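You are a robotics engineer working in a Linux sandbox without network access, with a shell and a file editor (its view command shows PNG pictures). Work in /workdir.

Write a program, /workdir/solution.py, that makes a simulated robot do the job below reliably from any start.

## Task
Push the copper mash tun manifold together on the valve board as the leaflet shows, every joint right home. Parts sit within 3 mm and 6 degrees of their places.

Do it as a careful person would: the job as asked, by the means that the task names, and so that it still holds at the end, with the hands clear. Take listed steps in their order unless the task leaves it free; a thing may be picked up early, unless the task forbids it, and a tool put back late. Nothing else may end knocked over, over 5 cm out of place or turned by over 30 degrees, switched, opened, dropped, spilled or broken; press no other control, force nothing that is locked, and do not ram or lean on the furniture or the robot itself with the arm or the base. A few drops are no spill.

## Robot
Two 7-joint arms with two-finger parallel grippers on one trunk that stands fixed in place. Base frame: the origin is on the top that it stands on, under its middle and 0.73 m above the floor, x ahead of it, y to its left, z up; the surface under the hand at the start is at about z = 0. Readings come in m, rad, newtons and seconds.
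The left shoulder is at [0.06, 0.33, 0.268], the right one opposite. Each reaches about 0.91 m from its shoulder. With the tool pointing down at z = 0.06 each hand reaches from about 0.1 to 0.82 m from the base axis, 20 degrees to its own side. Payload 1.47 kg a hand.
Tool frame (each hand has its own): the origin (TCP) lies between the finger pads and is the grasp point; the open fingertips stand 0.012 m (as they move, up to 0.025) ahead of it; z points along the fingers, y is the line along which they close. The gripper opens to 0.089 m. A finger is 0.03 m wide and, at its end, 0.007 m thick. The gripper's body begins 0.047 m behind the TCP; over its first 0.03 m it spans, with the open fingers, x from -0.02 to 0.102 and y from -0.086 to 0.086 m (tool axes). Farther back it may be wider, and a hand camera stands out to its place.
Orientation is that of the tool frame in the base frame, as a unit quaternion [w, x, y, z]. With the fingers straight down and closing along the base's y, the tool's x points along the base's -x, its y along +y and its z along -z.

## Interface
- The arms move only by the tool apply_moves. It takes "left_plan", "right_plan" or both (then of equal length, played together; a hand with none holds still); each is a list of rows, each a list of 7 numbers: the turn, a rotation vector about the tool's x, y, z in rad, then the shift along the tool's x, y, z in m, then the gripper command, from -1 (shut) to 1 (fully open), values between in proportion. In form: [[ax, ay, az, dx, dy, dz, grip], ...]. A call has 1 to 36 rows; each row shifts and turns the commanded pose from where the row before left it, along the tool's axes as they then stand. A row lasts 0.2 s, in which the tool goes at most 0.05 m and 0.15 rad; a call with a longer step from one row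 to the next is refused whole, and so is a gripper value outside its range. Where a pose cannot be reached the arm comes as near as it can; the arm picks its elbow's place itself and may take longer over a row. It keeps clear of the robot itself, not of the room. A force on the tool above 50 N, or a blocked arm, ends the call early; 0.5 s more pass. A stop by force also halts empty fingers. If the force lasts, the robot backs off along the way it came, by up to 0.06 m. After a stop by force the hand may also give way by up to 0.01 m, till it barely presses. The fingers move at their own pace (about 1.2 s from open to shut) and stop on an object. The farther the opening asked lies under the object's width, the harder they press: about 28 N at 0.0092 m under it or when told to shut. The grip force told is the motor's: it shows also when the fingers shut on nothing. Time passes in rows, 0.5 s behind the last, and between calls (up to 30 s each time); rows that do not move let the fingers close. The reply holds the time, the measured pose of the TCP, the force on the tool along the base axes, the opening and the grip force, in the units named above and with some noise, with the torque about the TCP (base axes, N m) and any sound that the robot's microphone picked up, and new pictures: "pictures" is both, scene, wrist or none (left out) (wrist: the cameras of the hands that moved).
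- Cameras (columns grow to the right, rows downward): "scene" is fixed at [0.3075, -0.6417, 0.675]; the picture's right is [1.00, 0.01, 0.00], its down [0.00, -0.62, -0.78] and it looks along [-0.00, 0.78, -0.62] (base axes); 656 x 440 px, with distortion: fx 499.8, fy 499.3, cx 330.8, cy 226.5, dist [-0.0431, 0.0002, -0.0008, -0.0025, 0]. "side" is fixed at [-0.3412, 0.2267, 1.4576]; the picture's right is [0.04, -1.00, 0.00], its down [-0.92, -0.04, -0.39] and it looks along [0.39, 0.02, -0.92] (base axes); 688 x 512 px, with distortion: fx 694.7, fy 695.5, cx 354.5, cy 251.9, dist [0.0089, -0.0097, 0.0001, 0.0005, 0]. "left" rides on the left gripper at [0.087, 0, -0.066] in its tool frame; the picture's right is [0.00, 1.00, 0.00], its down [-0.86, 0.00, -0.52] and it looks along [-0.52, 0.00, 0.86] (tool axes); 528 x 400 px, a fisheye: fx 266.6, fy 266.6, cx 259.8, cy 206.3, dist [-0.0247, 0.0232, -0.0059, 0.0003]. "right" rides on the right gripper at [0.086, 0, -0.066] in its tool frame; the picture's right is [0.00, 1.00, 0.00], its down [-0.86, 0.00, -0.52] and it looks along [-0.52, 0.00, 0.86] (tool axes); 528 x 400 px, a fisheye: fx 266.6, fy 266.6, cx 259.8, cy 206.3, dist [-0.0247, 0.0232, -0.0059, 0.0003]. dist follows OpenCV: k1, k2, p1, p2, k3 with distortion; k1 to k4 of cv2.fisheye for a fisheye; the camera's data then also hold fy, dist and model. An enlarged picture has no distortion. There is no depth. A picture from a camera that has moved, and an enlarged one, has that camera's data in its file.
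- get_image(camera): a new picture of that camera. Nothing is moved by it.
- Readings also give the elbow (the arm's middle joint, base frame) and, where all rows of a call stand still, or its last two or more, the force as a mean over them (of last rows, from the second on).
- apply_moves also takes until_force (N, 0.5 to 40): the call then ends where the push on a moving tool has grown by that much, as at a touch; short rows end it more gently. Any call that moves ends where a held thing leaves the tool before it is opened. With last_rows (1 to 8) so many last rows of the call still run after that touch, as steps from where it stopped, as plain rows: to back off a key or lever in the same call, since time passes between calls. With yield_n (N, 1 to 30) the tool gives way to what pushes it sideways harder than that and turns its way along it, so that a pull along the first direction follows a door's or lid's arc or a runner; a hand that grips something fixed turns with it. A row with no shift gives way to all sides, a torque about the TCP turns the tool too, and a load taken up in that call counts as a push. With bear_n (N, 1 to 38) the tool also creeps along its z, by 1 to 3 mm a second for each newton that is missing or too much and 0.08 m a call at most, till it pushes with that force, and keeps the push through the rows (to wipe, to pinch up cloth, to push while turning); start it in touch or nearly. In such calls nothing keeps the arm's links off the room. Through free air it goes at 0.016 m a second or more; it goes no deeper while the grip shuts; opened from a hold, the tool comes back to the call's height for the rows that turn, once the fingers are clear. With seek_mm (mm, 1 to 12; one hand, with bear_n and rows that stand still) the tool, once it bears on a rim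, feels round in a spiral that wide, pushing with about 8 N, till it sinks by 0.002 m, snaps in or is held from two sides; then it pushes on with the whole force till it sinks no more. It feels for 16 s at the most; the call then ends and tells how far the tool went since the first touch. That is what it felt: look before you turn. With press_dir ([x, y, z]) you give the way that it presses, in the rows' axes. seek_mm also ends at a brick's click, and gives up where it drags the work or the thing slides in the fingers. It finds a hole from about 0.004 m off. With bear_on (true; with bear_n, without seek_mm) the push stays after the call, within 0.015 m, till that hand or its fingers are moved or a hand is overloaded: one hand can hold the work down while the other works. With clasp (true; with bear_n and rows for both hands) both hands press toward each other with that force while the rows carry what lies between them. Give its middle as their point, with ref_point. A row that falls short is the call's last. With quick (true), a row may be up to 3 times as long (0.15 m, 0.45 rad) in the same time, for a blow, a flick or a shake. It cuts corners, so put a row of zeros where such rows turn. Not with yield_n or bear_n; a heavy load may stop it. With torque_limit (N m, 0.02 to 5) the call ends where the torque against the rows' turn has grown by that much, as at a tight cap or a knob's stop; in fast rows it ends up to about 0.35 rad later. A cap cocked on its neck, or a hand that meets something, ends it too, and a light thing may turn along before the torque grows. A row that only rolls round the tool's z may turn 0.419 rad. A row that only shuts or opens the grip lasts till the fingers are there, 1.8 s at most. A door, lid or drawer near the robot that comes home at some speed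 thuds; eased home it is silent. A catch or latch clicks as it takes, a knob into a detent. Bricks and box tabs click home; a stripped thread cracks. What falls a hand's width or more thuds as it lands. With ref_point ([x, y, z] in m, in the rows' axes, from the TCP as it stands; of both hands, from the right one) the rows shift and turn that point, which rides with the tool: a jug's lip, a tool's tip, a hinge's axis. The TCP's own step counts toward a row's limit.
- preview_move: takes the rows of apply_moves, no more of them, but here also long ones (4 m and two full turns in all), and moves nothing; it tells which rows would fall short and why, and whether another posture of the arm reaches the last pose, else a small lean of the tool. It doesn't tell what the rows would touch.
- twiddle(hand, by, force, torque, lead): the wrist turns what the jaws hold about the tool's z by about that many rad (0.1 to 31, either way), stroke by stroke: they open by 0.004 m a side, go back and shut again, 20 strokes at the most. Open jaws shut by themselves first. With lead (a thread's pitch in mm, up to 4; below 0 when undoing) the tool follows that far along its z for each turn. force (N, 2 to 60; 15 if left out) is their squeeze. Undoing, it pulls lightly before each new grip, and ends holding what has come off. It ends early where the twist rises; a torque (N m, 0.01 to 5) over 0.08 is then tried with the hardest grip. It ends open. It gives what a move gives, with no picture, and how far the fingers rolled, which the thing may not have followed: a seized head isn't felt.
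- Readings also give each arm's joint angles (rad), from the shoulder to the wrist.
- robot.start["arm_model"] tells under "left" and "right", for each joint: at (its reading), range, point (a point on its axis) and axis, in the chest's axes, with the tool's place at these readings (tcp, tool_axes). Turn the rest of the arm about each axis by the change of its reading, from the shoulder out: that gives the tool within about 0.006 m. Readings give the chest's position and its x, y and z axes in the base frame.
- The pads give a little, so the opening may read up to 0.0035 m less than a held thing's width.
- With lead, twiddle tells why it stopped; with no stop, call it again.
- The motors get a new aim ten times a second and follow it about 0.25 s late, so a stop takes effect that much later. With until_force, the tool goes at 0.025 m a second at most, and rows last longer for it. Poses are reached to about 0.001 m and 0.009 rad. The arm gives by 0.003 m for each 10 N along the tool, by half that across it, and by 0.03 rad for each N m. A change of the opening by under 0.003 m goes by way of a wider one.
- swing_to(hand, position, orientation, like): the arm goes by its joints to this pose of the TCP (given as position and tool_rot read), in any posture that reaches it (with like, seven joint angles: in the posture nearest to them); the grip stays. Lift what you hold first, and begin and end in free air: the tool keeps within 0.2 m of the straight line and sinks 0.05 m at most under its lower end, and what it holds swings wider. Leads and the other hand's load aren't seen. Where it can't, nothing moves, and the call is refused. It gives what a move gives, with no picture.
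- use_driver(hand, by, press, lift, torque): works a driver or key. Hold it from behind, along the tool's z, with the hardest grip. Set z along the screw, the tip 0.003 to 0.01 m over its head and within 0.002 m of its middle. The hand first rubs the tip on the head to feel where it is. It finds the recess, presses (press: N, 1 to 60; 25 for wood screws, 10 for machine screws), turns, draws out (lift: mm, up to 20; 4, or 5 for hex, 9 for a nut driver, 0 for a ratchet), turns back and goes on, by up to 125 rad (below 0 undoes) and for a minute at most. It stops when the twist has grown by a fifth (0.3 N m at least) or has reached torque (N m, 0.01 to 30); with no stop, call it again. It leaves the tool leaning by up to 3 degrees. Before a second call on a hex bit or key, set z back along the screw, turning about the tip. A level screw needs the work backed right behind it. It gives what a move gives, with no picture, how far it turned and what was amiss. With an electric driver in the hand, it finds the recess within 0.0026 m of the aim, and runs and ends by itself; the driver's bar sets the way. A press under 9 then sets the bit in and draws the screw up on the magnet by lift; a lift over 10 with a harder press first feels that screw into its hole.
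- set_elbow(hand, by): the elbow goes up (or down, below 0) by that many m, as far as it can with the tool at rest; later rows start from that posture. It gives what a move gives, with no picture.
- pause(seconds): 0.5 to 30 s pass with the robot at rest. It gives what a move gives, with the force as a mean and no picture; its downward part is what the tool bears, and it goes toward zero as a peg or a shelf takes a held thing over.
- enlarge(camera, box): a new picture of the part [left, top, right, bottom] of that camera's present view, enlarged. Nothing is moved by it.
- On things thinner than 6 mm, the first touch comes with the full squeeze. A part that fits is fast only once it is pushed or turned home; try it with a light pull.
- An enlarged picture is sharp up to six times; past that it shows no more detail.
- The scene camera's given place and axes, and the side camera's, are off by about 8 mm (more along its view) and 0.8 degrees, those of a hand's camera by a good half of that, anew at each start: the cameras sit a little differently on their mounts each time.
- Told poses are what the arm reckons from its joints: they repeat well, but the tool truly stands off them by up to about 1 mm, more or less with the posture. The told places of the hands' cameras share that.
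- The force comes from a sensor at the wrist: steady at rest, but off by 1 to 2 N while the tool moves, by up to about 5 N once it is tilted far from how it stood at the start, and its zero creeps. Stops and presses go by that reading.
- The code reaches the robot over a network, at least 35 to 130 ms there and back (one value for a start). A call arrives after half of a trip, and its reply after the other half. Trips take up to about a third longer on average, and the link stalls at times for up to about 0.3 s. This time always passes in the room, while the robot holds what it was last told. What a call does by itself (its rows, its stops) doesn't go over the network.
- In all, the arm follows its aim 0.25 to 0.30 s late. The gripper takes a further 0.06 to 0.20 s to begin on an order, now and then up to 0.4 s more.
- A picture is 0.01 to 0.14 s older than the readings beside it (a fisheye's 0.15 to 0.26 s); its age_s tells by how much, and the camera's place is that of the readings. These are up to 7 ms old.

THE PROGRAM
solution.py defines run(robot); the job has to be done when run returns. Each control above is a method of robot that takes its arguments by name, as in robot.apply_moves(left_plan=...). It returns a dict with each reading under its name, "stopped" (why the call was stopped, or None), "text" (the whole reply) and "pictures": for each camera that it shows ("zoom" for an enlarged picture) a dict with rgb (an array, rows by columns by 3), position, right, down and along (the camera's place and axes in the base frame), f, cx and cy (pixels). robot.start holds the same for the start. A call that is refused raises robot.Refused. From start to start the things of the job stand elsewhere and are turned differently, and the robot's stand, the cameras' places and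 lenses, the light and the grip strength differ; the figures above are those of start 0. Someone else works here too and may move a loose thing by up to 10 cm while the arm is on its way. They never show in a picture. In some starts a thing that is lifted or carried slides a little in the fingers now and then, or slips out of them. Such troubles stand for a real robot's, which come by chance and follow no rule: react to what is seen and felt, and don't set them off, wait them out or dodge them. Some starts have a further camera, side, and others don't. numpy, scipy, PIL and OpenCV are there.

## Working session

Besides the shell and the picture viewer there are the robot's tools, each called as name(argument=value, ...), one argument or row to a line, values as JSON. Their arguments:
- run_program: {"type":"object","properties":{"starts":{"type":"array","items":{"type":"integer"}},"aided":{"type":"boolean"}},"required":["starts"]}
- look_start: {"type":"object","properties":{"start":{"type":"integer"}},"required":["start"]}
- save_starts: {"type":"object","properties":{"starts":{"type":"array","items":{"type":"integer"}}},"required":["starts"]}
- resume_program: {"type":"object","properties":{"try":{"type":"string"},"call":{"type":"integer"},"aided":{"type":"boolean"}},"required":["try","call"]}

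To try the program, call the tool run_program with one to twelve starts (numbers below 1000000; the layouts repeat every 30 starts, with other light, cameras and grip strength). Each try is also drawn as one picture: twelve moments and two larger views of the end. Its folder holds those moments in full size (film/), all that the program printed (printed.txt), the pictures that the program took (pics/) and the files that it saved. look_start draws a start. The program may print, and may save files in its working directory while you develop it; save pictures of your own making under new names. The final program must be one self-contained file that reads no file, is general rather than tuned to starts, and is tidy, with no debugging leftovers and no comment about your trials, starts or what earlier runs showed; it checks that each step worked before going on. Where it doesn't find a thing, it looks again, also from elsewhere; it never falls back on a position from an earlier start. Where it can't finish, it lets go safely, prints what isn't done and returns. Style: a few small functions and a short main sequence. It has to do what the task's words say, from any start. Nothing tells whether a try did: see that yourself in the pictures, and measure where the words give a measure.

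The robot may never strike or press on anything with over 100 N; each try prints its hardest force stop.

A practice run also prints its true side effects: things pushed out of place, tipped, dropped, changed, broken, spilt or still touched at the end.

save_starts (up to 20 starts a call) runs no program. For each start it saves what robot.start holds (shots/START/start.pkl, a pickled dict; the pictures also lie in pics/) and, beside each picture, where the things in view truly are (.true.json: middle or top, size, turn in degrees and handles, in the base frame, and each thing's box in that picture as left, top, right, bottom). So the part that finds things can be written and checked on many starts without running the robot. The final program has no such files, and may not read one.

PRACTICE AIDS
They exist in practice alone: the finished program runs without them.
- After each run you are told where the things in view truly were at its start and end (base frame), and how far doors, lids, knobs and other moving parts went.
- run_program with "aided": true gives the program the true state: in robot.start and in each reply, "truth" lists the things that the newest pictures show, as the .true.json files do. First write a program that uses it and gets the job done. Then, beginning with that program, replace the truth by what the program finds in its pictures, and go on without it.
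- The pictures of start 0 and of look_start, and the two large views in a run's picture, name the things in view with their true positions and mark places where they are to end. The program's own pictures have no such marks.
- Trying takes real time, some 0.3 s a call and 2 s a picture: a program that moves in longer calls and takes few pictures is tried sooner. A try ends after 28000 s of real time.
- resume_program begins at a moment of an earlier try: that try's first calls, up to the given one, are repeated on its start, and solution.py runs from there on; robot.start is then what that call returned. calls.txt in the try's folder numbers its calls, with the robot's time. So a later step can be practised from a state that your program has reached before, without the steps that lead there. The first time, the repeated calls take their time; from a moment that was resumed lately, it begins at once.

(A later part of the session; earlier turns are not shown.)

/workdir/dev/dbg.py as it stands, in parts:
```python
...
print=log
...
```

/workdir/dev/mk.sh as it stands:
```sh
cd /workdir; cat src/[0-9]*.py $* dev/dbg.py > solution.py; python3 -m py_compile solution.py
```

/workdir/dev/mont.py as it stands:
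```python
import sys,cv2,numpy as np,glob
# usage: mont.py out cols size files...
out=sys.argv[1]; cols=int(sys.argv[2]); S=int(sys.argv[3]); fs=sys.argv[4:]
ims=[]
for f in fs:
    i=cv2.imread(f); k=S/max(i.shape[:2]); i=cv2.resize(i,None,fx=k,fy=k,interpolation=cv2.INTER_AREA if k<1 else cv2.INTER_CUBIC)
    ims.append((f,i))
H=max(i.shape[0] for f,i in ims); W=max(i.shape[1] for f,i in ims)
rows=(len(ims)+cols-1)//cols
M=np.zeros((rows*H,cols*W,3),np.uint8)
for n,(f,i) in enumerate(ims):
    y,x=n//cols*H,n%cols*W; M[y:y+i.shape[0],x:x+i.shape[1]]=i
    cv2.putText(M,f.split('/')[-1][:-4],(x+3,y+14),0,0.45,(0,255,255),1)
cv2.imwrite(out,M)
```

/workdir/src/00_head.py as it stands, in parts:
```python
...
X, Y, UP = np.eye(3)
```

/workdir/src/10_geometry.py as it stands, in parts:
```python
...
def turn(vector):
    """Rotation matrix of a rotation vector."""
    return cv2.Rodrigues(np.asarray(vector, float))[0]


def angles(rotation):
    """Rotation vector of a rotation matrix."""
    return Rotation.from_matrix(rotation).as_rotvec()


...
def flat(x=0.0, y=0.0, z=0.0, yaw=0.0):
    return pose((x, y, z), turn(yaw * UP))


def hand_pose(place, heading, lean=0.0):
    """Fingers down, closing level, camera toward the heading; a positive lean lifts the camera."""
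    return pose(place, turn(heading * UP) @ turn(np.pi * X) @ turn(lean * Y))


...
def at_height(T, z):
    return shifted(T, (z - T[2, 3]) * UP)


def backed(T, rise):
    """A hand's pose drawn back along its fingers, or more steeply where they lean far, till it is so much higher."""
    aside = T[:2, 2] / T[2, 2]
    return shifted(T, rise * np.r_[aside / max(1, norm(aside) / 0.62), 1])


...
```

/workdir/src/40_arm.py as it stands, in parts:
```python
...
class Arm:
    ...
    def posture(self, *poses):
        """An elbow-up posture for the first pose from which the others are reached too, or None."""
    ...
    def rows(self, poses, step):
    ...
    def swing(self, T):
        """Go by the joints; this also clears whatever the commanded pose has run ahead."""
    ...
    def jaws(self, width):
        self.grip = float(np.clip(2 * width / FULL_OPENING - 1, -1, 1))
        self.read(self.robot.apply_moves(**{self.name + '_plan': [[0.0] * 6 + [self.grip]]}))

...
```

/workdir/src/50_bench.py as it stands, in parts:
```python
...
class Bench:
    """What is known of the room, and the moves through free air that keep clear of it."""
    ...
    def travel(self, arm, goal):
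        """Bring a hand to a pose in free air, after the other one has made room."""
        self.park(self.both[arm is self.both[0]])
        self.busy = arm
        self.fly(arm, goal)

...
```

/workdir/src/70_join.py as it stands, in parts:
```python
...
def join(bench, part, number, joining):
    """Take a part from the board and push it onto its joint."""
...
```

```bash
cd /workdir && awk -F'[][ ]' '$2>=726 && $2<=743' runs/026_start8/log.txt | cut -c1-190;  awk -F'[][ ]' '$2>=1050' runs/026_start8/log.txt | cut -c1-190 | tail -12; echo; awk -F'[][ ]' '$2>=100 && $2<=135' runs/026_start9/log.txt | cut -c1-190; echo;  awk -F'[][ ]' '$2>=575 && $2<=700' runs/026_start9/log.txt | cut -c1-260; echo; awk -F'[][ ]' '$2>=819 && $2<=955' runs/026_start9/log.txt | cut -c1-300
```

```text
[726 1038s]   confirmed True drilled pipe 246/270 0.2s | drilled pipe err [-0.8 -0.5  1. ] dyaw -179.7 ttilt 11
[726 1038s] With 8 parts fitted: the drilled pipe is not in its joint.
[738 1054s]   recognise1 1.7s short pipe [ 0.4226 -0.2498  0.0144] yaw -1 tilt 1.4 q 0.78 | drilled pipe err [ 55.6  -0.8 -15.6] dyaw 0.3 ttilt 11
[738 1054s]   recognise1 1.7s short pipe [ 0.3733 -0.2492  0.0193] yaw -1 tilt 26.3 q 0.70 | drilled pipe err [  6.3  -0.2 -10.7] dyaw 0.0 ttilt 11
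[738 1054s]   recognise1 1.4s [ 0.41  -0.249  0.017]
[739 1054s]   recognise1 0.3s short pipe [ 0.3274 -0.2486  0.0156] yaw -1 tilt 0.1 q 0.90 | valve board err [-27.6  21.4 -12.4] dyaw 90.2 ttilt 0
[743 1062s]   confirmed True tee 154/188 0.2s | copper tee err [-0.5  0.7 -0.4] dyaw -0.3 ttilt 0
[743 1062s]   measured 0 [0.1 0.2] fault 0.7 right
[1152 1660s]   confirmed True drilled pipe 261/336 0.0s | drilled pipe err [-0.8 -0.1  0.5] dyaw -179.9 ttilt 11
[1161 1671s]   carried 0.0s 
[1162 1674s]   stop: stopped in row 10 (right hand): FORCE
[1164 1676s] FETCHED drilled pipe [-0.1883  0.1553  0.011 ]
[1170 1680s]   recognise2 0.6s drilled pipe [ 0.4318 -0.1377  0.0265] yaw 89 tilt 0.1 q 0.93 | drilled pipe err [-1.2 -0.7 -1.5] dyaw 179.8 ttilt 11
[1170 1680s]   plan 6.1s right cost 0.95 w 0.022 z [ 0. -0. -1.] lay z [-0.  0. -1.]
[1176 1694s]   confirmed True drilled pipe 311/368 0.0s | drilled pipe err [-0.8 -0.3  0.5] dyaw -180.0 ttilt 11
[1185 1710s]   carried 0.1s posture differs [-0.36 -0.17  0.    2.79 -0.    0.52 -0.34] [ 0.13 -0.19 -0.52  2.78 -0.19  0.53 -0.2 ]
[1186 1712s]   stop: stopped in row 10 (right hand): FORCE
[1188 1715s] FETCHED drilled pipe [0.1154 0.1157 0.0113]
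[1188 1715s] Not done: the next part could not be fitted. 8 of 15 parts are fitted.
[1189 1717s] END real 1390 cpu 230

[100 129s]   recognise1 0.3s tee [ 0.2408 -0.3887  0.0126] yaw -180 tilt 0.9 q 0.92 | copper tee err [-0.1 -0.4 -1.2] dyaw 0.4 ttilt 0
[100 129s] PREPARED ['left', 'right'] 15 mill [ 0.02  -0.589  0.029]
[106 135s]   recognise2 0.7s tee [ 0.5054 -0.2748  0.0124] yaw -103 tilt 0.6 q 0.94 | copper tee err [-0.   0.2 -1.6] dyaw 0.7 ttilt 0
[106 135s]   plan 0.7s right cost 0.63 w 0.044 z [-0.  0. -1.] lay z [ 0.   -0.01 -1.  ]
[110 142s]   confirmed True tee 246/258 0.0s | copper tee err [-0.2  0.5 -1.6] dyaw 0.7 ttilt 0
[118 159s]   stop: stopped in row 36 (right hand): the held thing left the tool
[118 159s] With 0 parts fitted: the tee has slipped.
[134 184s]   recognise1 0.4s tee [0.4106 0.0368 0.0286] yaw 49 tilt 2.6 q 0.91 | copper tee err [ 1.  -0.4 -2.3] dyaw -0.2 ttilt 0
[135 184s]   recognise1 0.3s short pipe [0.129  0.0154 0.01  ] yaw -117 tilt 2.7 q 0.94 | short pipe err [ 0.  -1.6 -1. ] dyaw 179.3 ttilt 0

[577 781s]   confirmed True drilled pipe 302/368 0.0s | drilled pipe err [0.1 0.2 0.5] dyaw -179.9 ttilt 11
[586 793s]   carried 0.0s 
[589 795s]   confirmed True drilled pipe 120/134 0.0s | drilled pipe err [-0.2 -0.3  0.2] dyaw 180.0 ttilt 11
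[589 795s]   confirmed True tee 196/234 0.1s | copper tee err [-0.   0.8 -0.4] dyaw 0.5 ttilt 0
[592 804s]     creep miss [-0.5 -0.3  0.1] F [-0.1  0.5  0.4]
[593 807s]     creep miss [ 0.1 -0.6  0.2] F [-0.1  0.2  0.3]
[594 808s]     creep miss [0.6 0.1 0.3] F [-0.3 -1.4  0.2]
[595 809s]     creep miss [-0.3  0.4  0. ] F [0.3 0.  0. ]
[601 814s]   confirmed True tee 156/187 0.2s | copper tee err [-0.4  0.4 -0.4] dyaw -0.2 ttilt 0
[601 814s]   measured 0 [-0.  -0.6] fault 1.0 left
[605 817s]   confirmed True drilled pipe 248/299 0.2s | drilled pipe err [0.8 0.6 1. ] dyaw -178.8 ttilt 11
[605 817s]   measured 7 [-1.  -1.6] fault 1.3 left
[605 817s] JOINED 7 left 1 1.27 0:[-0. -0.6]T[-0.8 -1.4] 2:[1.5 -0.3]T[-0.1 -1. ] 4:[1.9 -0.7]T[0.9 -0.6] 6:[1.9 -0. ]T[1.2 0.8] 7:[-1. -1.6]T[-1.6 -1.2]
[611 822s]   recognise2 0.6s drilled pipe [0.3871 0.4043 0.0189] yaw 0 tilt 0.3 q 0.89 | drilled pipe err [-0.9 -0.7 -1.1] dyaw 0.1 ttilt 4
[611 822s]   plan 0.9s left cost 0.29 w 0.022 z [ 0. -0. -1.] lay z [-0. -0. -1.]
[615 829s]   confirmed True drilled pipe 329/368 0.0s | drilled pipe err [-1.  -0.8 -1.1] dyaw 0.1 ttilt 4
[624 844s]   carried 0.0s posture differs [ 0.71 -0.35  0.    2.95  0.01  0.54  0.71] [ 0.29 -0.39  0.5   2.94  0.35  0.57  0.48]
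[625 846s]   stop: stopped in row 10 (left hand): FORCE
[627 849s] FETCHED drilled pipe [0.0468 0.1551 0.0103]
[627 849s]   posture differs left [ 0.72 -0.65  0.    2.82 -0.    0.96  0.72] [ 0.31 -0.69  0.4   2.82  0.31  1.    0.47]
[632 852s]   recognise2 0.6s drilled pipe [0.2615 0.1534 0.027 ] yaw 1 tilt 0.1 q 0.89 | drilled pipe err [-0.5  0.4 -1. ] dyaw 0.5 ttilt 11
[638 860s]   confirmed True drilled pipe 295/368 0.0s | drilled pipe err [0.5 1.3 0.5] dyaw -179.4 ttilt 11
[647 876s]   carried 0.1s posture differs [ 0.84  0.05  0.    2.51 -0.    0.58  0.84] [ 0.38  0.05  0.45  2.51 -0.04  0.58  0.87]
[650 878s]   confirmed True drilled pipe 116/128 0.0s | drilled pipe err [-1.8 -0.5  2.4] dyaw -178.9 ttilt 13
[650 878s]   confirmed True tee 196/233 0.1s | copper tee err [ 0.2  0.2 -0.4] dyaw -0.0 ttilt 0
[653 887s]     creep miss [-1.8 -0.6  0.4] F [-1.8  0.4 -4.1]
[654 890s]     creep miss [ 0.  -0.8  0.2] F [-2.5  0.3 -4.6]
[655 891s]     creep miss [ 0.4 -0.4  0. ] F [-1.  -1.  -1.9]
[656 892s]     creep miss [1.3 0.8 0.2] F [ 0.3 -1.1 -1.7]
[662 897s]   confirmed True tee 144/170 0.3s | copper tee err [ 0.2  0.4 -0.4] dyaw 0.0 ttilt 0
[662 897s]   measured 2 [-0.3 -3.8] fault 3.9 left
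[666 900s]   confirmed True drilled pipe 249/300 0.2s | drilled pipe err [1.3 0.7 1. ] dyaw -179.0 ttilt 11
[666 900s]   measured 8 [-1.1 -4.7] fault 4.0 left
[666 900s] JOINED 8 left 1 1.29 0:[-0. -0.6]T[0.4 -1.5] 2:[-0.3 -3.8]T[-1. -4.] 4:[1.9 -0.7]T[-0.6 -2.6] 6:[1.9 -0. ]T[-0.1 1.2] 7:[-1. -1.6]T[-1.5 -1.2] 8:[-1.1 -4.7]T[-1.6 -3.8]
[670 904s]   confirmed True tee 146/169 0.2s | copper tee err [ 0.2  0.6 -0.4] dyaw -0.1 ttilt 0
[670 904s]   measured 2 [-0.6 -3.7] fault 4.0 left
[676 909s]   confirmed True tee 169/180 0.0s | copper tee err [ 0.2  0.6 -0.4] dyaw 0.1 ttilt 0
[681 917s]     creep miss [0.4 0.6 0. ] F [1.2 0.6 0.1]
[682 918s]     creep miss [-0.6 -0.3 -0.2] F [ 0.8 -0.1 -0.3]
[683 918s]     creep miss [0.2 0.2 0. ] F [ 0.5 -0.6  0.1]
[689 923s]   confirmed True tee 164/186 0.2s | copper tee err [-0.3  0.4 -0.4] dyaw 0.9 ttilt 0
[689 923s]   measured 0 [ 0.6 -0.7] fault 0.7 left
[693 926s]   confirmed True tee 154/187 0.3s | copper tee err [ 0.5 -0.3 -0.4] dyaw -0.0 ttilt 0
[693 926s]   measured 2 [-0.2 -1.2] fault 1.5 left
[693 926s] ADJUSTED 2 fault 1.5 0:[0.6 -0.7]T[-0.1 -1.5] 2:[-0.2 -1.2]T[0.1 -1. ] 4:[1.9 -0.7]T[-1.2 -1.6] 6:[1.9 -0. ]T[-0.1 1.2] 7:[-1. -1.6]T[-0.5 -1.2] 8:[-1.1 -4.7]T[-0.5 -0.8]
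[697 930s]   confirmed True drilled pipe 246/298 0.2s | drilled pipe err [ 1.7 -0.4  1. ] dyaw -180.0 ttilt 11
[697 930s]   measured 8 [-1.2 -2.3] fault 1.9 left

[819 1106s]   confirmed True drilled pipe 259/298 0.2s | drilled pipe err [1.8 0.  1. ] dyaw -0.1 ttilt 11
[819 1106s]   measured 10 [-0.6 -3.5] fault 2.8 left
[819 1106s] JOINED 10 left 1 1.01 0:[0.6 -0.7]T[-0.1 -1.5] 2:[-0.2 -1.2]T[0. -1.] 4:[-1.1 -2.2]T[-1. -2.5] 6:[-1. -1.2]T[-1. -0.9] 7:[-1. -1.6]T[-0.5 -1.2] 8:[-1.2 -2.3]T[-0.5 -0.8] 9:[-1.5 -3.6]T[-0.6 -2.3] 10:[-0.6 -3.5]T[-0.6 -1.8]
[826 1117s]   recognise2 0.5s stop end [0.0673 0.0866 0.0127] yaw 44 tilt 1.3 q 0.88 | stop end err [ 0.3  0.6 -1.3] dyaw 0.2 ttilt 0
[826 1117s]   plan 0.9s left cost 0.43 w 0.027 z [ 0. -0. -1.] lay z [ 0.02  0.   -1.  ]
[830 1129s]   confirmed True stop end 111/130 0.0s | stop end err [-0.1 -0.5 -1.3] dyaw 0.2 ttilt 0
[839 1144s]   carried 0.1s posture differs [ 0.72 -0.38  0.    2.97 -0.02  0.54  0.75] [ 1.16 -0.42 -0.53  2.96 -0.41  0.58  1.02]
[840 1146s]   stop: stopped in row 11 (left hand): FORCE
[842 1149s] FETCHED stop end [0.0468 0.1539 0.0125]
[842 1149s]   posture differs left [ 0.71 -0.64  0.    2.82 -0.    0.96  0.71] [ 1.14 -0.73 -0.42  2.84 -0.35  1.    1.02]
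[847 1152s]   recognise2 0.5s stop end [0.2636 0.1541 0.0299] yaw 0 tilt 3.1 q 0.89 | stop end err [-0.4  0.1 -1.1] dyaw 0.4 ttilt 0
[853 1158s]   confirmed True stop end 96/128 0.0s | stop end err [-0.5 -0.  -0.2] dyaw 0.9 ttilt 0
[862 1170s]   carried 0.0s 
[865 1172s]   confirmed True stop end 45/62 0.0s | stop end err [-0.4 -1.3  0.8] dyaw 0.5 ttilt 1
[865 1172s]   confirmed True drilled pipe 127/168 0.1s | drilled pipe err [ 0.7 -0.3  1. ] dyaw -179.3 ttilt 11
[868 1180s]     creep miss [-0.7 -0.2  0.1] F [-0.1 -0.1  0.1]
[869 1182s]     creep miss [0.8 0.1 0.2] F [-0.1 -0.  -0.1]
[870 1183s]     creep miss [-0.4 -0.6  0.1] F [-0.1  0.1 -0.2]
[871 1184s]     creep miss [-0.4  0.3  0.2] F [-0.4 -0.3  0.1]
[877 1189s]   confirmed True tee 163/187 0.2s | copper tee err [-0.1  0.4 -0.4] dyaw 0.9 ttilt 0
[877 1189s]   measured 0 [ 0.8 -0.8] fault 0.8 left
[881 1192s]   confirmed True stop end 92/106 0.2s | stop end err [1.3 0.1 0. ] dyaw 0.5 ttilt 0
[881 1192s]   measured 11 [-1.5 -1.8] fault 1.8 left
[881 1192s] JOINED 11 left 1 0.47 0:[0.8 -0.8]T[-0.1 -1.5] 2:[-0.2 -1.2]T[0.1 -1. ] 4:[-1.1 -2.2]T[-1. -2.6] 6:[-1. -1.2]T[-1. -0.9] 8:[-1.2 -2.3]T[-0.5 -0.8] 9:[-1.5 -3.6]T[-0.6 -2.3] 10:[-0.6 -3.5]T[-0.6 -1.8] 11:[-1.5 -1.8]T[-1.1 -0.7]
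[883 1194s]   REFUSED swing_to it found no way there; nothing moved
[885 1196s]   REFUSED swing_to it found no way there; nothing moved
[892 1205s]   recognise2 0.5s stop end [0.0582 0.2552 0.0126] yaw -105 tilt 1.7 q 0.86 | stop end err [-0.8  1.2 -1.4] dyaw -1.2 ttilt 0
[892 1205s]   plan 0.9s None
[892 1205s] With 12 parts fitted: no grip on the stop end is free.
[896 1218s]   recognise1 0.2s stop end [0.0585 0.2514 0.0133] yaw -105 tilt 1.0 q 0.87 | stop end err [-0.5 -2.6 -0.7] dyaw -0.6 ttilt 0
[902 1225s]   recognise2 0.5s stop end [0.0583 0.2547 0.0129] yaw -107 tilt 3.4 q 0.84 | stop end err [-0.7  0.7 -1.1] dyaw -2.5 ttilt 0
[902 1225s]   plan 0.9s None
[902 1225s] With 12 parts fitted: no grip on the stop end is free.
[906 1239s]   recognise1 0.2s stop end [0.0584 0.2515 0.0134] yaw -105 tilt 0.8 q 0.90 | stop end err [-0.6 -2.5 -0.6] dyaw -0.5 ttilt 0
[912 1246s]   recognise2 0.5s stop end [0.0579 0.2552 0.0125] yaw -105 tilt 1.8 q 0.86 | stop end err [-1.1  1.2 -1.5] dyaw -1.0 ttilt 0
[912 1246s]   plan 0.9s None
[912 1246s] With 12 parts fitted: no grip on the stop end is free.
[916 1259s]   recognise1 0.2s stop end [0.0585 0.2517 0.0136] yaw -104 tilt 0.8 q 0.89 | stop end err [-0.5 -2.3 -0.4] dyaw -0.4 ttilt 0
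[922 1265s]   recognise2 0.5s stop end [0.0583 0.2545 0.0132] yaw -107 tilt 3.4 q 0.84 | stop end err [-0.7  0.5 -0.8] dyaw -2.7 ttilt 0
[922 1265s]   plan 0.9s None
[925 1282s] With 12 parts fitted: the hand met something on its way down.
[930 1287s]   recognise1 0.3s stop end [-0.007   0.1722  0.0101] yaw -115 tilt 1.9 q 0.95 | stop end err [-4.  -2.8 -3.9] dyaw 1.1 ttilt 0
[931 1287s]   recognise1 0.2s stop end [0.3066 0.3368 0.0148] yaw -4 tilt 1.6 q 0.91 | stop end err [-1.4  1.8 -8.2] dyaw -0.4 ttilt 0
[938 1295s]   recognise2 0.5s stop end [-0.0028  0.1742  0.014 ] yaw -114 tilt 3.7 q 0.88 | stop end err [ 0.2 -0.8  0. ] dyaw 1.8 ttilt 0
[938 1295s]   plan 0.8s right cost 0.66 w 0.027 z [ 0. -0. -1.] lay z [ 0.07  0.   -1.  ]
[938 1295s] With 12 parts fitted: the left hand cannot get there.
[943 1302s]   recognise1 0.2s stop end [-0.0078  0.1725  0.0095] yaw -116 tilt 1.1 q 0.94 | stop end err [-4.8 -2.5 -4.5] dyaw 0.2 ttilt 0
[950 1310s]   recognise2 0.5s stop end [-0.0023  0.1748  0.0125] yaw -115 tilt 3.2 q 0.88 | stop end err [ 0.7 -0.2 -1.5] dyaw 0.6 ttilt 0
[950 1310s]   plan 1.0s right cost 1.15 w 0.022 z [ 0.02  0.05 -1.  ] lay z [-0. -0. -1.]
[950 1310s] With 12 parts fitted: the left hand cannot get there.
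```

```bash
cd /workdir && grep -l preview dev/*.py; grep -rh -i -A3 "preview" runs/0{0,1}*/printed.txt runs/0{0,1}*/log.txt 2>/dev/null | cut -c1-400 | head -12; ls runs/026_start8/dbg | tr '\n' ' '; sed -n 920,940p runs/026_start9/calls.txt | tr '\n' ';'; ls runs/026_start9/film; python3 dev/mont.py /tmp/m.png 3 520 runs/026_start8/dbg/0738_rec.jpg runs/026_start8/pics/79[5-9]*.png runs/026_start9/dbg/0922_rec.jpg runs/026_start9/dbg/0938_rec.jpg
```

```text
dev/e2.py
dev/e8.py
dev/p1.py
0064_rec.jpg 0069_rec.jpg 0082_rec.jpg 0083_rec.jpg 0088_rec.jpg 0089_rec.jpg 0090_rec.jpg 0099_rec.jpg 0108_rec.jpg 0131_rec.jpg 0165_rec.jpg 0186_rec.jpg 0204_con_shor.jpg 0226_rec.jpg 0245_rec.jpg 0268_rec.jpg 0306_rec.jpg 0328_rec.jpg 0366_rec.jpg 0388_rec.jpg 0428_rec.jpg 0450_rec.jpg 0468_con_shor.jpg 0490_rec.jpg 0512_rec.jpg 0552_rec.jpg 0564_rec.jpg 0576_rec.jpg 0598_rec.jpg 0622_rec.jpg 0666_rec.jpg 0688_rec.jpg 0710_con_dril.jpg 0738_rec.jpg 0814_rec.jpg 0835_rec.jpg 0859_rec.jpg 0883_rec.jpg 0906_rec.jpg 0930_rec.jpg 0956_rec.jpg 0979_rec.jpg 1003_rec.jpg 1027_rec.jpg 1051_rec.jpg 1074_rec.jpg 1098_rec.jpg 1122_rec.jpg 1146_rec.jpg 1170_rec.jpg 920 1265.5 s enlarge;921 1275.6 s swing_to;922 1277.0 s apply_moves;923 1281.7 s apply_moves;924 1282.9 s apply_moves;925 1285.8 s swing_to;926 1286.8 s pause;927 1286.9 s get_image;928 1287.1 s enlarge;929 1287.4 s enlarge;930 1289.4 s swing_to;931 1291.8 s swing_to;932 1292.9 s pause;933 1293.0 s enlarge;934 1294.0 s apply_moves;935 1295.1 s pause;936 1295.2 s enlarge;937 1299.5 s swing_to;938 1301.1 s swing_to;939 1302.2 s pause;940 1302.3 s get_image;00_0s.png
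01_56s.png
02_95s.png
03_150s.png
04_221s.png
05_342s.png
06_470s.png
07_682s.png
08_798s.png
09_985s.png
10_1155s.png
11_1407s.png
```

View /tmp/m.png

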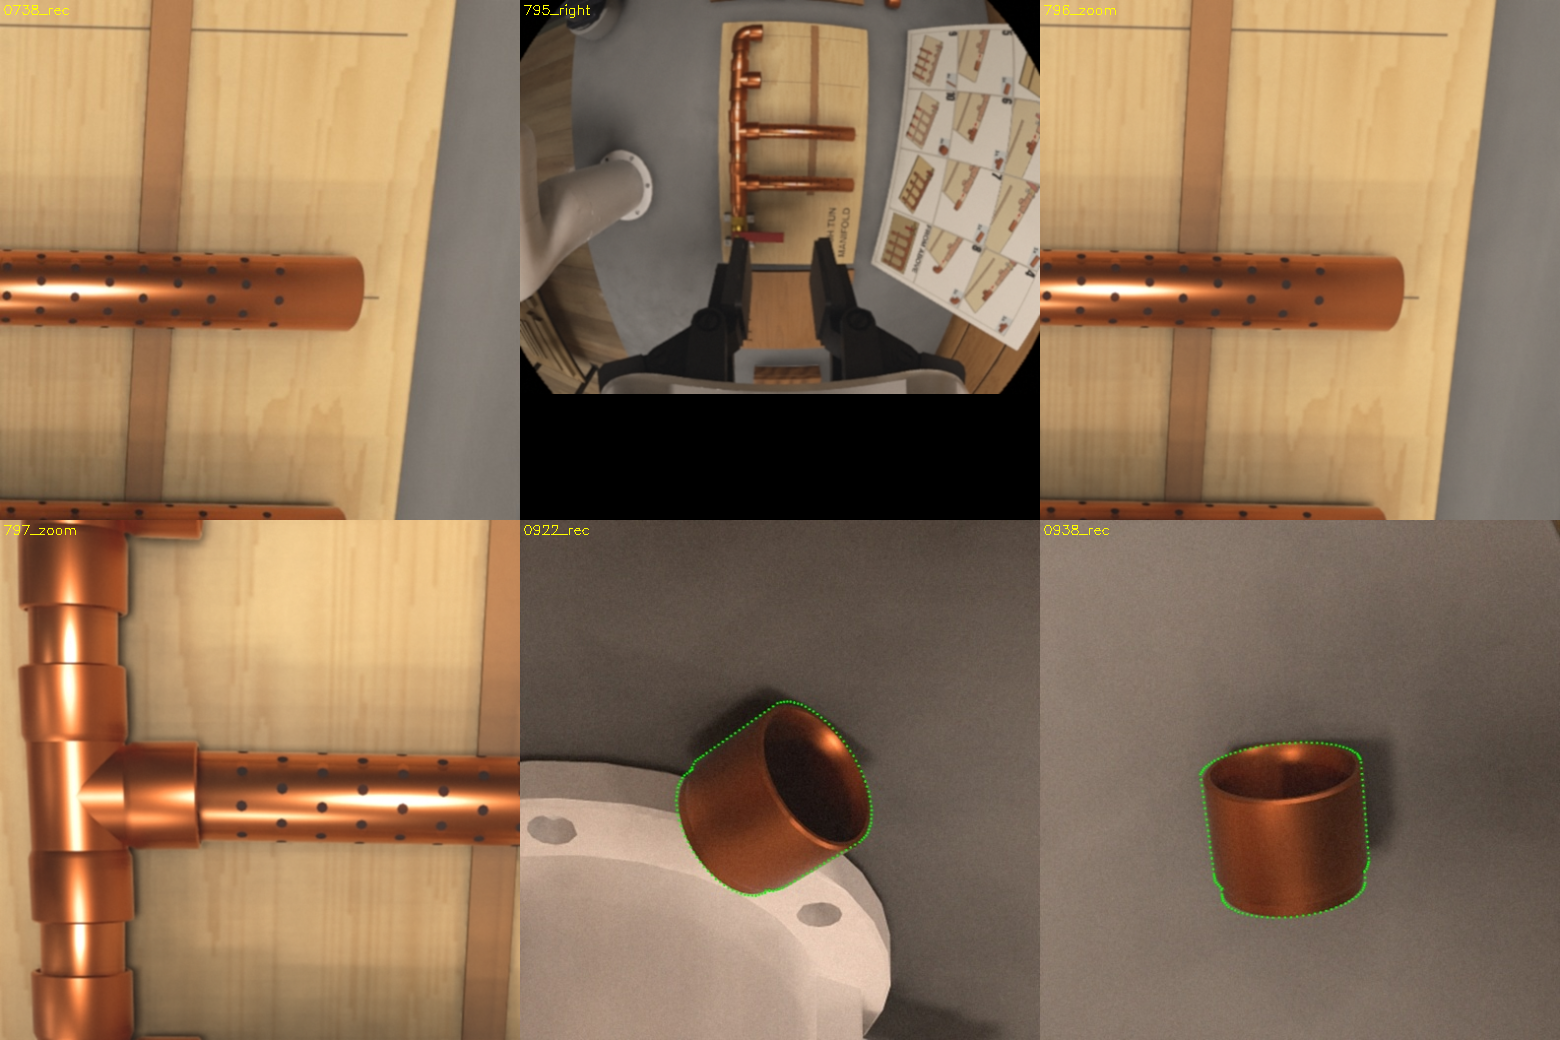

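```bash
cd /workdir && cat > dev/e15.py <<'E'

def long_row(A,T):
    return [*angles(A[:3,:3].T@T[:3,:3]),*(A[:3,:3].T@(T[:3,3]-A[:3,3])),1.0]
def run(robot):
    b=Bench(robot); L,R=b.both; L.wall=R.wall=0.8; first=True
    for berth_az in (0,0.5):
        L.swing(flat(0.06,0.33,0,berth_az)@hand_pose((0.36,0,0.74),0,1.3))
        R.swing(hand_pose((0.3,0.0,0.2),0.9))
        print('berth',berth_az,L.joints.round(2))
        for x,y in ((0.124,0.177),(0.14,0.174),(0.16,0.18),(0.18,0.2),(0.2,0.25),(0.22,0.33),(0.1,0.1),(0.12,0.1),(0.08,0.0),(0.1,0.0),(0.07,-0.09),(0.0,-0.17)):
          for z in (0.155,0.03):
            T=hand_pose((x,y,z),np.arctan2(y+0.33,x-0.06)); rows=R.rows([at_height(T,0.2),T],0.048)
            r=robot.preview_move(right_plan=[long_row(R.aim,at_height(T,0.2)),long_row(at_height(T,0.2),T)])
            if first: print(r.keys()); first=False
            print(x,y,z,R.posture(T) is not None,r['text'][:260].replace('\n',' | '))
E
sh dev/mk.sh dev/e15.py
```

```text
(no output)
```

run_program(
  starts=[9],
  aided=true,
)

```text
start 9: the program ran to its end; ended at 13 s after 52 calls; force stops 0; side effects: none; picture: runs/027_start9/film.png
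truly, at the start (base frame, m): valve board middle [0.337, 0.054, 0.028], turned -90.0 degrees; drilled pipe middle [0.425, 0.552, 0.011], turned 63.0 degrees; stop end middle [0.308, 0.337, 0.023], turned -94.0 degrees; drilled pipe middle [0.388, 0.405, 0.02], turned -90.0 degrees; stop end middle [0.059, 0.254, 0.014], turned 166.0 degrees; drilled pipe middle [0.114, 0.514, 0.011], turned 26.0 degrees; stop end middle [0.357, 0.461, 0.023], turned 70.0 degrees; drilled pipe middle [0.457, 0.355, 0.02], turned 97.0 degrees; stop end middle [0.067, 0.086, 0.014], turned -46.0 degrees; copper tee middle [0.351, -0.367, 0.023], turned -142.0 degrees; short pipe middle [0.129, 0.017, 0.011], turned 64.0 degrees; copper tee middle [0.241, -0.397, 0.014], turned 0.0 degrees; short pipe middle [0.453, -0.182, 0.02], turned 90.0 degrees; copper tee middle [0.514, -0.277, 0.014], turned 76.0 degrees; short pipe middle [0.079, -0.121, 0.011], turned 27.0 degrees; copper elbow middle [0.316, -0.193, 0.023], turned -41.0 degrees
truly, at the end (base frame, m): valve board middle [0.337, 0.054, 0.028], turned -90.0 degrees; drilled pipe middle [0.425, 0.552, 0.011], turned 63.0 degrees; stop end middle [0.308, 0.337, 0.023], turned -94.0 degrees; drilled pipe middle [0.388, 0.405, 0.02], turned -90.0 degrees; stop end middle [0.059, 0.254, 0.014], turned 166.0 degrees; drilled pipe middle [0.114, 0.514, 0.011], turned 26.0 degrees; stop end middle [0.357, 0.461, 0.023], turned 70.0 degrees; drilled pipe middle [0.457, 0.355, 0.02], turned 97.0 degrees; stop end middle [0.067, 0.086, 0.014], turned -46.0 degrees; copper tee middle [0.351, -0.367, 0.023], turned -142.0 degrees; short pipe middle [0.129, 0.017, 0.011], turned 64.0 degrees; copper tee middle [0.241, -0.397, 0.014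], turned 0.0 degrees; short pipe middle [0.453, -0.182, 0.02], turned 90.0 degrees; copper tee middle [0.514, -0.277, 0.014], turned 76.0 degrees; short pipe middle [0.079, -0.121, 0.011], turned 27.0 degrees; copper elbow middle [0.316, -0.193, 0.023], turned -41.0 degrees
```

```bash
cd /workdir && cut -c1-330 runs/027_start9/log.txt | head -30; echo ...; tail -25 runs/027_start9/log.txt | cut -c1-130
```

```text
[2 8s] berth 0 [ 0.01 -0.79 -0.    1.9  -0.02  0.73  0.01]
[3 8s] dict_keys(['stopped', 'text', 'right hand would fall short', 'truth', 'pictures'])
[3 8s] 0.124 0.177 0.155 True right hand would fall short: row 1, 2 (row 1: the arm would meet the other arm; short by 0.012 m and 0.035 rad; no clear posture reaches the last pose from here; it does with the tool turned by [0.035, 0.262, 0.0] rad about the base axes)
[4 8s] 0.124 0.177 0.03 True right hand would fall short: row 1, 2 (row 1: the arm would meet the other arm; short by 0.012 m and 0.035 rad; another posture of the arm reaches the last pose)
[5 8s] 0.14 0.174 0.155 True right hand would fall short: row 1 (row 1: the arm would meet the other arm; short by 0.006 m and 0.017 rad; another posture of the arm reaches the last pose)
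[6 8s] 0.14 0.174 0.03 True right hand would fall short: row 1 (row 1: the arm would meet the other arm; short by 0.006 m and 0.017 rad; another posture of the arm reaches the last pose)
[7 8s] 0.16 0.18 0.155 True right hand would fall short: row 1, 2 (row 1: the arm would meet the other arm; short by 0.011 m and 0.017 rad; another posture of the arm reaches the last pose)
[8 8s] 0.16 0.18 0.03 True right hand would fall short: row 1, 2 (row 1: the arm would meet the other arm; short by 0.011 m and 0.017 rad; another posture of the arm reaches the last pose)
[9 8s] 0.18 0.2 0.155 True right hand would fall short: row 1, 2 (row 1: the arm would meet the other arm; short by 0.015 m and 0.035 rad; another posture of the arm reaches the last pose)
[10 8s] 0.18 0.2 0.03 True right hand would fall short: row 1, 2 (row 1: the arm would meet the other arm; short by 0.015 m and 0.035 rad; another posture of the arm reaches the last pose)
[11 8s] 0.2 0.25 0.155 True right hand would fall short: row 1, 2 (row 1: the arm would meet the other arm; short by 0.011 m and 0.017 rad; another posture of the arm reaches the last pose)
[12 8s] 0.2 0.25 0.03 True right hand would fall short: row 1, 2 (row 1: the arm would meet the other arm; short by 0.011 m and 0.017 rad; another posture of the arm reaches the last pose)
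[13 8s] 0.22 0.33 0.155 True every row is in reach
[14 8s] 0.22 0.33 0.03 True right hand would fall short: row 2 (row 2: the arm would meet the robot's body; short by 0.007 m and 0.0 rad; no clear posture reaches the last pose from here; it does with the tool turned by [0.227, 0.14, 0.0] rad about the base axes)
[15 8s] 0.1 0.1 0.155 True right hand would fall short: row 2 (row 2: the arm would meet the other arm; short by 0.037 m and 0.0 rad; another posture of the arm reaches the last pose)
[16 8s] 0.1 0.1 0.03 True right hand would fall short: row 2 (row 2: the arm would meet the other arm; short by 0.161 m and 0.0 rad; another posture of the arm reaches the last pose)
[17 8s] 0.12 0.1 0.155 True every row is in reach
[18 8s] 0.12 0.1 0.03 True every row is in reach
[19 8s] 0.08 0.0 0.155 True every row is in reach
[20 8s] 0.08 0.0 0.03 True right hand would fall short: row 2 (row 2: the arm would meet the robot's body; short by 0.104 m and 0.0 rad; no clear posture reaches the last pose from here)
[21 8s] 0.1 0.0 0.155 True every row is in reach
[22 8s] 0.1 0.0 0.03 True right hand would fall short: row 2 (row 2: the arm would meet the robot's body; short by 0.033 m and 0.0 rad; no clear posture reaches the last pose from here)
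[23 8s] 0.07 -0.09 0.155 True every row is in reach
[24 8s] 0.07 -0.09 0.03 True every row is in reach
[25 8s] 0.0 -0.17 0.155 True every row is in reach
[26 8s] 0.0 -0.17 0.03 False right hand would fall short: row 2 (row 2: joint 4 at its end (1 is at the shoulder); short by 0.01 m and 0.0 rad; another posture of the arm reaches the last pose)
[28 11s] berth 0.5 [-0.49 -0.79 -0.01  1.9  -0.01  0.73  0.  ]
[29 11s] 0.124 0.177 0.155 True right hand would fall short: row 1, 2 (row 1: the arm would meet the other arm; short by 0.033 m and 0.07 rad; no clear posture reaches the last pose from here; it does with the tool turned by [0.07, 0.524, 0.0] rad about the base axes)
[30 11s] 0.124 0.177 0.03 True right hand would fall short: row 1, 2 (row 1: the arm would meet the other arm; short by 0.033 m and 0.07 rad; no clear posture reaches the last pose from here; it does with the tool turned by [0.035, 0.262, 0.0] rad about the base axes)
[31 11s] 0.14 0.174 0.155 True right hand would fall short: row 1, 2 (row 1: the arm would meet the other arm; short by 0.015 m and 0.035 rad; no clear posture reaches the last pose from here; it does with the tool turned by [0.035, 0.262, 0.0] rad about the base axes)
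...
[29 11s] 0.124 0.177 0.155 True right hand would fall short: row 1, 2 (row 1: the arm would meet the other arm; short by 0.033 m a
[30 11s] 0.124 0.177 0.03 True right hand would fall short: row 1, 2 (row 1: the arm would meet the other arm; short by 0.033 m an
[31 11s] 0.14 0.174 0.155 True right hand would fall short: row 1, 2 (row 1: the arm would meet the other arm; short by 0.015 m an
[32 11s] 0.14 0.174 0.03 True right hand would fall short: row 1, 2 (row 1: the arm would meet the other arm; short by 0.015 m and
[33 11s] 0.16 0.18 0.155 True right hand would fall short: row 1, 2 (row 1: the arm would meet the other arm; short by 0.017 m and
[34 11s] 0.16 0.18 0.03 True right hand would fall short: row 1, 2 (row 1: the arm would meet the other arm; short by 0.017 m and 
[35 11s] 0.18 0.2 0.155 True right hand would fall short: row 1, 2 (row 1: the arm would meet the other arm; short by 0.034 m and 
[36 11s] 0.18 0.2 0.03 True right hand would fall short: row 1, 2 (row 1: the arm would meet the other arm; short by 0.034 m and 0
[37 11s] 0.2 0.25 0.155 True right hand would fall short: row 1, 2 (row 1: the arm would meet the other arm; short by 0.065 m and 
[38 11s] 0.2 0.25 0.03 True right hand would fall short: row 1, 2 (row 1: the arm would meet the other arm; short by 0.065 m and 0
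[39 11s] 0.22 0.33 0.155 True every row is in reach
[40 11s] 0.22 0.33 0.03 True right hand would fall short: row 2 (row 2: the arm would meet the robot's body; short by 0.007 m and 
[41 11s] 0.1 0.1 0.155 True right hand would fall short: row 1, 2 (row 1: the arm would meet the other arm; short by 0.017 m and 0
[42 11s] 0.1 0.1 0.03 True right hand would fall short: row 1, 2 (row 1: the arm would meet the other arm; short by 0.017 m and 0.
[43 11s] 0.12 0.1 0.155 True right hand would fall short: row 2 (row 2: the arm would meet the other arm; short by 0.039 m and 0.0
[44 11s] 0.12 0.1 0.03 True right hand would fall short: row 2 (row 2: the arm would meet the other arm; short by 0.165 m and 0.0 
[45 11s] 0.08 0.0 0.155 True every row is in reach
[46 11s] 0.08 0.0 0.03 True right hand would fall short: row 2 (row 2: the arm would meet the robot's body; short by 0.104 m and 0
[47 11s] 0.1 0.0 0.155 True every row is in reach
[48 11s] 0.1 0.0 0.03 True right hand would fall short: row 2 (row 2: the arm would meet the robot's body; short by 0.033 m and 0.
[49 11s] 0.07 -0.09 0.155 True every row is in reach
[50 11s] 0.07 -0.09 0.03 True every row is in reach
[51 11s] 0.0 -0.17 0.155 True every row is in reach
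[52 11s] 0.0 -0.17 0.03 False right hand would fall short: row 2 (row 2: the arm would meet the robot's body; short by 0.007 m and
[52 11s] END real 19 cpu 1
```

```bash
cd /workdir && cat > dev/e16.py <<'E'

def long_row(A,T,g):
    return [*angles(A[:3,:3].T@T[:3,:3]),*(A[:3,:3].T@(T[:3,3]-A[:3,3])),g]
def run(robot):
    b=Bench(robot); L,R=b.both; L.wall=R.wall=0.8
    for arm in (R,L):
        b.travel(arm,hand_pose((0.27,0.15,0.2),0.9*(arm is R)-0.9*(arm is L))); arm.jaws(0.04)
        for bearing in (-90,0):
          for r in (0.075,0.09,0.11):
            out=[]
            for az in (0,45,90,-45):      # direction of the wrist from the tips, relative to radial outward
              s=''
              for lean in (0.3,0.6,0.9,1.15):
                for cam in (0,1,2):      # camera up, camera down, camera sideways
                    e=turn(np.radians(bearing)*UP)@X; p=L.base+r*e+0.03*UP; a=np.radians(bearing+az)
                    T=hand_pose(p,a+np.pi,lean)@flat(yaw=(0,np.pi,np.pi/2)[cam])
                    t=robot.preview_move(**{arm.name+'_plan':[long_row(arm.aim,backed(T,0.12),arm.grip),long_row(backed(T,0.12),T,arm.grip)]})['text']
                    c='Y' if 'every row' in t else 'p' if 'another posture' in t else 'b' if "robot's body" in t else 'o' if 'other arm' in t else '-'
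                    s+=c
                s+=' '
              out.append(f'az{az}: {s}')
            print(arm.name,bearing,r,'|'.join(out))
E
sh dev/mk.sh dev/e16.py
```

```text
(no output)
```

run_program(
  starts=[9],
  aided=true,
)

```text
start 9: the program ran to its end; ended at 54 s after 582 calls; force stops 0; side effects: none; picture: runs/028_start9/film.png
truly, at the start (base frame, m): valve board middle [0.337, 0.054, 0.028], turned -90.0 degrees; drilled pipe middle [0.425, 0.552, 0.011], turned 63.0 degrees; stop end middle [0.308, 0.337, 0.023], turned -94.0 degrees; drilled pipe middle [0.388, 0.405, 0.02], turned -90.0 degrees; stop end middle [0.059, 0.254, 0.014], turned 166.0 degrees; drilled pipe middle [0.114, 0.514, 0.011], turned 26.0 degrees; stop end middle [0.357, 0.461, 0.023], turned 70.0 degrees; drilled pipe middle [0.457, 0.355, 0.02], turned 97.0 degrees; stop end middle [0.067, 0.086, 0.014], turned -46.0 degrees; copper tee middle [0.351, -0.367, 0.023], turned -142.0 degrees; short pipe middle [0.129, 0.017, 0.011], turned 64.0 degrees; copper tee middle [0.241, -0.397, 0.014], turned 0.0 degrees; short pipe middle [0.453, -0.182, 0.02], turned 90.0 degrees; copper tee middle [0.514, -0.277, 0.014], turned 76.0 degrees; short pipe middle [0.079, -0.121, 0.011], turned 27.0 degrees; copper elbow middle [0.316, -0.193, 0.023], turned -41.0 degrees
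truly, at the end (base frame, m): valve board middle [0.337, 0.054, 0.028], turned -90.0 degrees; drilled pipe middle [0.425, 0.552, 0.011], turned 63.0 degrees; stop end middle [0.308, 0.337, 0.023], turned -94.0 degrees; drilled pipe middle [0.388, 0.405, 0.02], turned -90.0 degrees; stop end middle [0.059, 0.254, 0.014], turned 166.0 degrees; drilled pipe middle [0.114, 0.514, 0.011], turned 26.0 degrees; stop end middle [0.357, 0.461, 0.023], turned 70.0 degrees; drilled pipe middle [0.457, 0.355, 0.02], turned 97.0 degrees; stop end middle [0.067, 0.086, 0.014], turned -46.0 degrees; copper tee middle [0.351, -0.367, 0.023], turned -142.0 degrees; short pipe middle [0.129, 0.017, 0.011], turned 64.0 degrees; copper tee middle [0.241, -0.397, 0.014], turned 0.0 degrees; short pipe middle [0.453, -0.182, 0.02], turned 90.0 degrees; copper tee middle [0.514, -0.277, 0.014], turned 76.0 degrees; short pipe middle [0.079, -0.121, 0.011], turned 27.0 degrees; copper elbow middle [0.316, -0.193, 0.023], turned -41.0 degrees
```

```bash
cd /workdir && cut -c1-330 runs/028_start9/log.txt
```

```text
[51 10s] right -90 0.075 az0: ooo obo obb bbb |az45: ooo obo obb bbb |az90: ooo obb obb bbb |az-45: ooo ooo ooo boo 
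[99 10s] right -90 0.09 az0: ooo oYb ppb bbb |az45: ooo obb bbb bbb |az90: ooo obb obb bbb |az-45: ooo ooo ooo bob 
[147 10s] right -90 0.11 az0: opo pYY YbY -b- |az45: ooo pYY YYY YYY |az90: ooo obb obb bbb |az-45: ooo ppo ppp ppp 
[195 10s] right 0 0.075 az0: ooo --- --- --- |az45: o-- --- --- --- |az90: ooo o-- o-- o-- |az-45: obb bbb bbb bbb 
[243 10s] right 0 0.09 az0: obo --- --- --- |az45: o-- --- --- --- |az90: ooo o-- --- o-- |az-45: obb bbb bbb bbb 
[291 10s] right 0 0.11 az0: oYb -p- --- --- |az45: --- --- --- --- |az90: --o --- --- --- |az-45: obb bbb bbb bbb 
[342 35s] left -90 0.075 az0: bbb bbb bbb bbb |az45: bbb bbb bbb bbb |az90: bbb bbb bbb bbb |az-45: bbb bbb bbb bbb 
[390 35s] left -90 0.09 az0: bbb bYb ppb bbb |az45: bbb bbb bbb bbb |az90: bbb bbb bbb bbb |az-45: bbb bbb bbb bbb 
[438 35s] left -90 0.11 az0: bYb YYY YYY YYY |az45: bpp YYY YYY YYY |az90: bbb bbb bbb bbb |az-45: ppp YYY Ypp Ypp 
[486 35s] left 0 0.075 az0: bbb bbb bbb bbb |az45: bbb bbb bbb bbb |az90: bbb bbb bb- bb- |az-45: bbb bbb bbb bbb 
[534 35s] left 0 0.09 az0: bbb bbb bbb bbb |az45: bbb bbb bb- bb- |az90: bbb bbb bb- bb- |az-45: bbb bbb bbb bbb 
[582 35s] left 0 0.11 az0: bYb bYb YYb YYb |az45: bbb bb- bb- bb- |az90: bbb bbb bb- bb- |az-45: bbb bbb bbb bbb 
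[582 35s] END real 238 cpu 2
```

```bash
cd /workdir && grep -il -E "click|sound|heard|thud" runs/*/printed.txt runs/*/log.txt 2>/dev/null; grep -ih -E "click|sound|heard|thud" runs/*/printed.txt runs/*/log.txt 2>/dev/null | cut -c1-200 | head; grep -n -i -E "sound|pull" dev/e*.py dev/lib*.py | cut -c1-220 | head; for r in 012 013 014 015 016; do echo == $r; tail -12 runs/${r}_start5/printed.txt | cut -c1-170; done
```

```text
== 012
== 013
== 014
== 015
== 016
```

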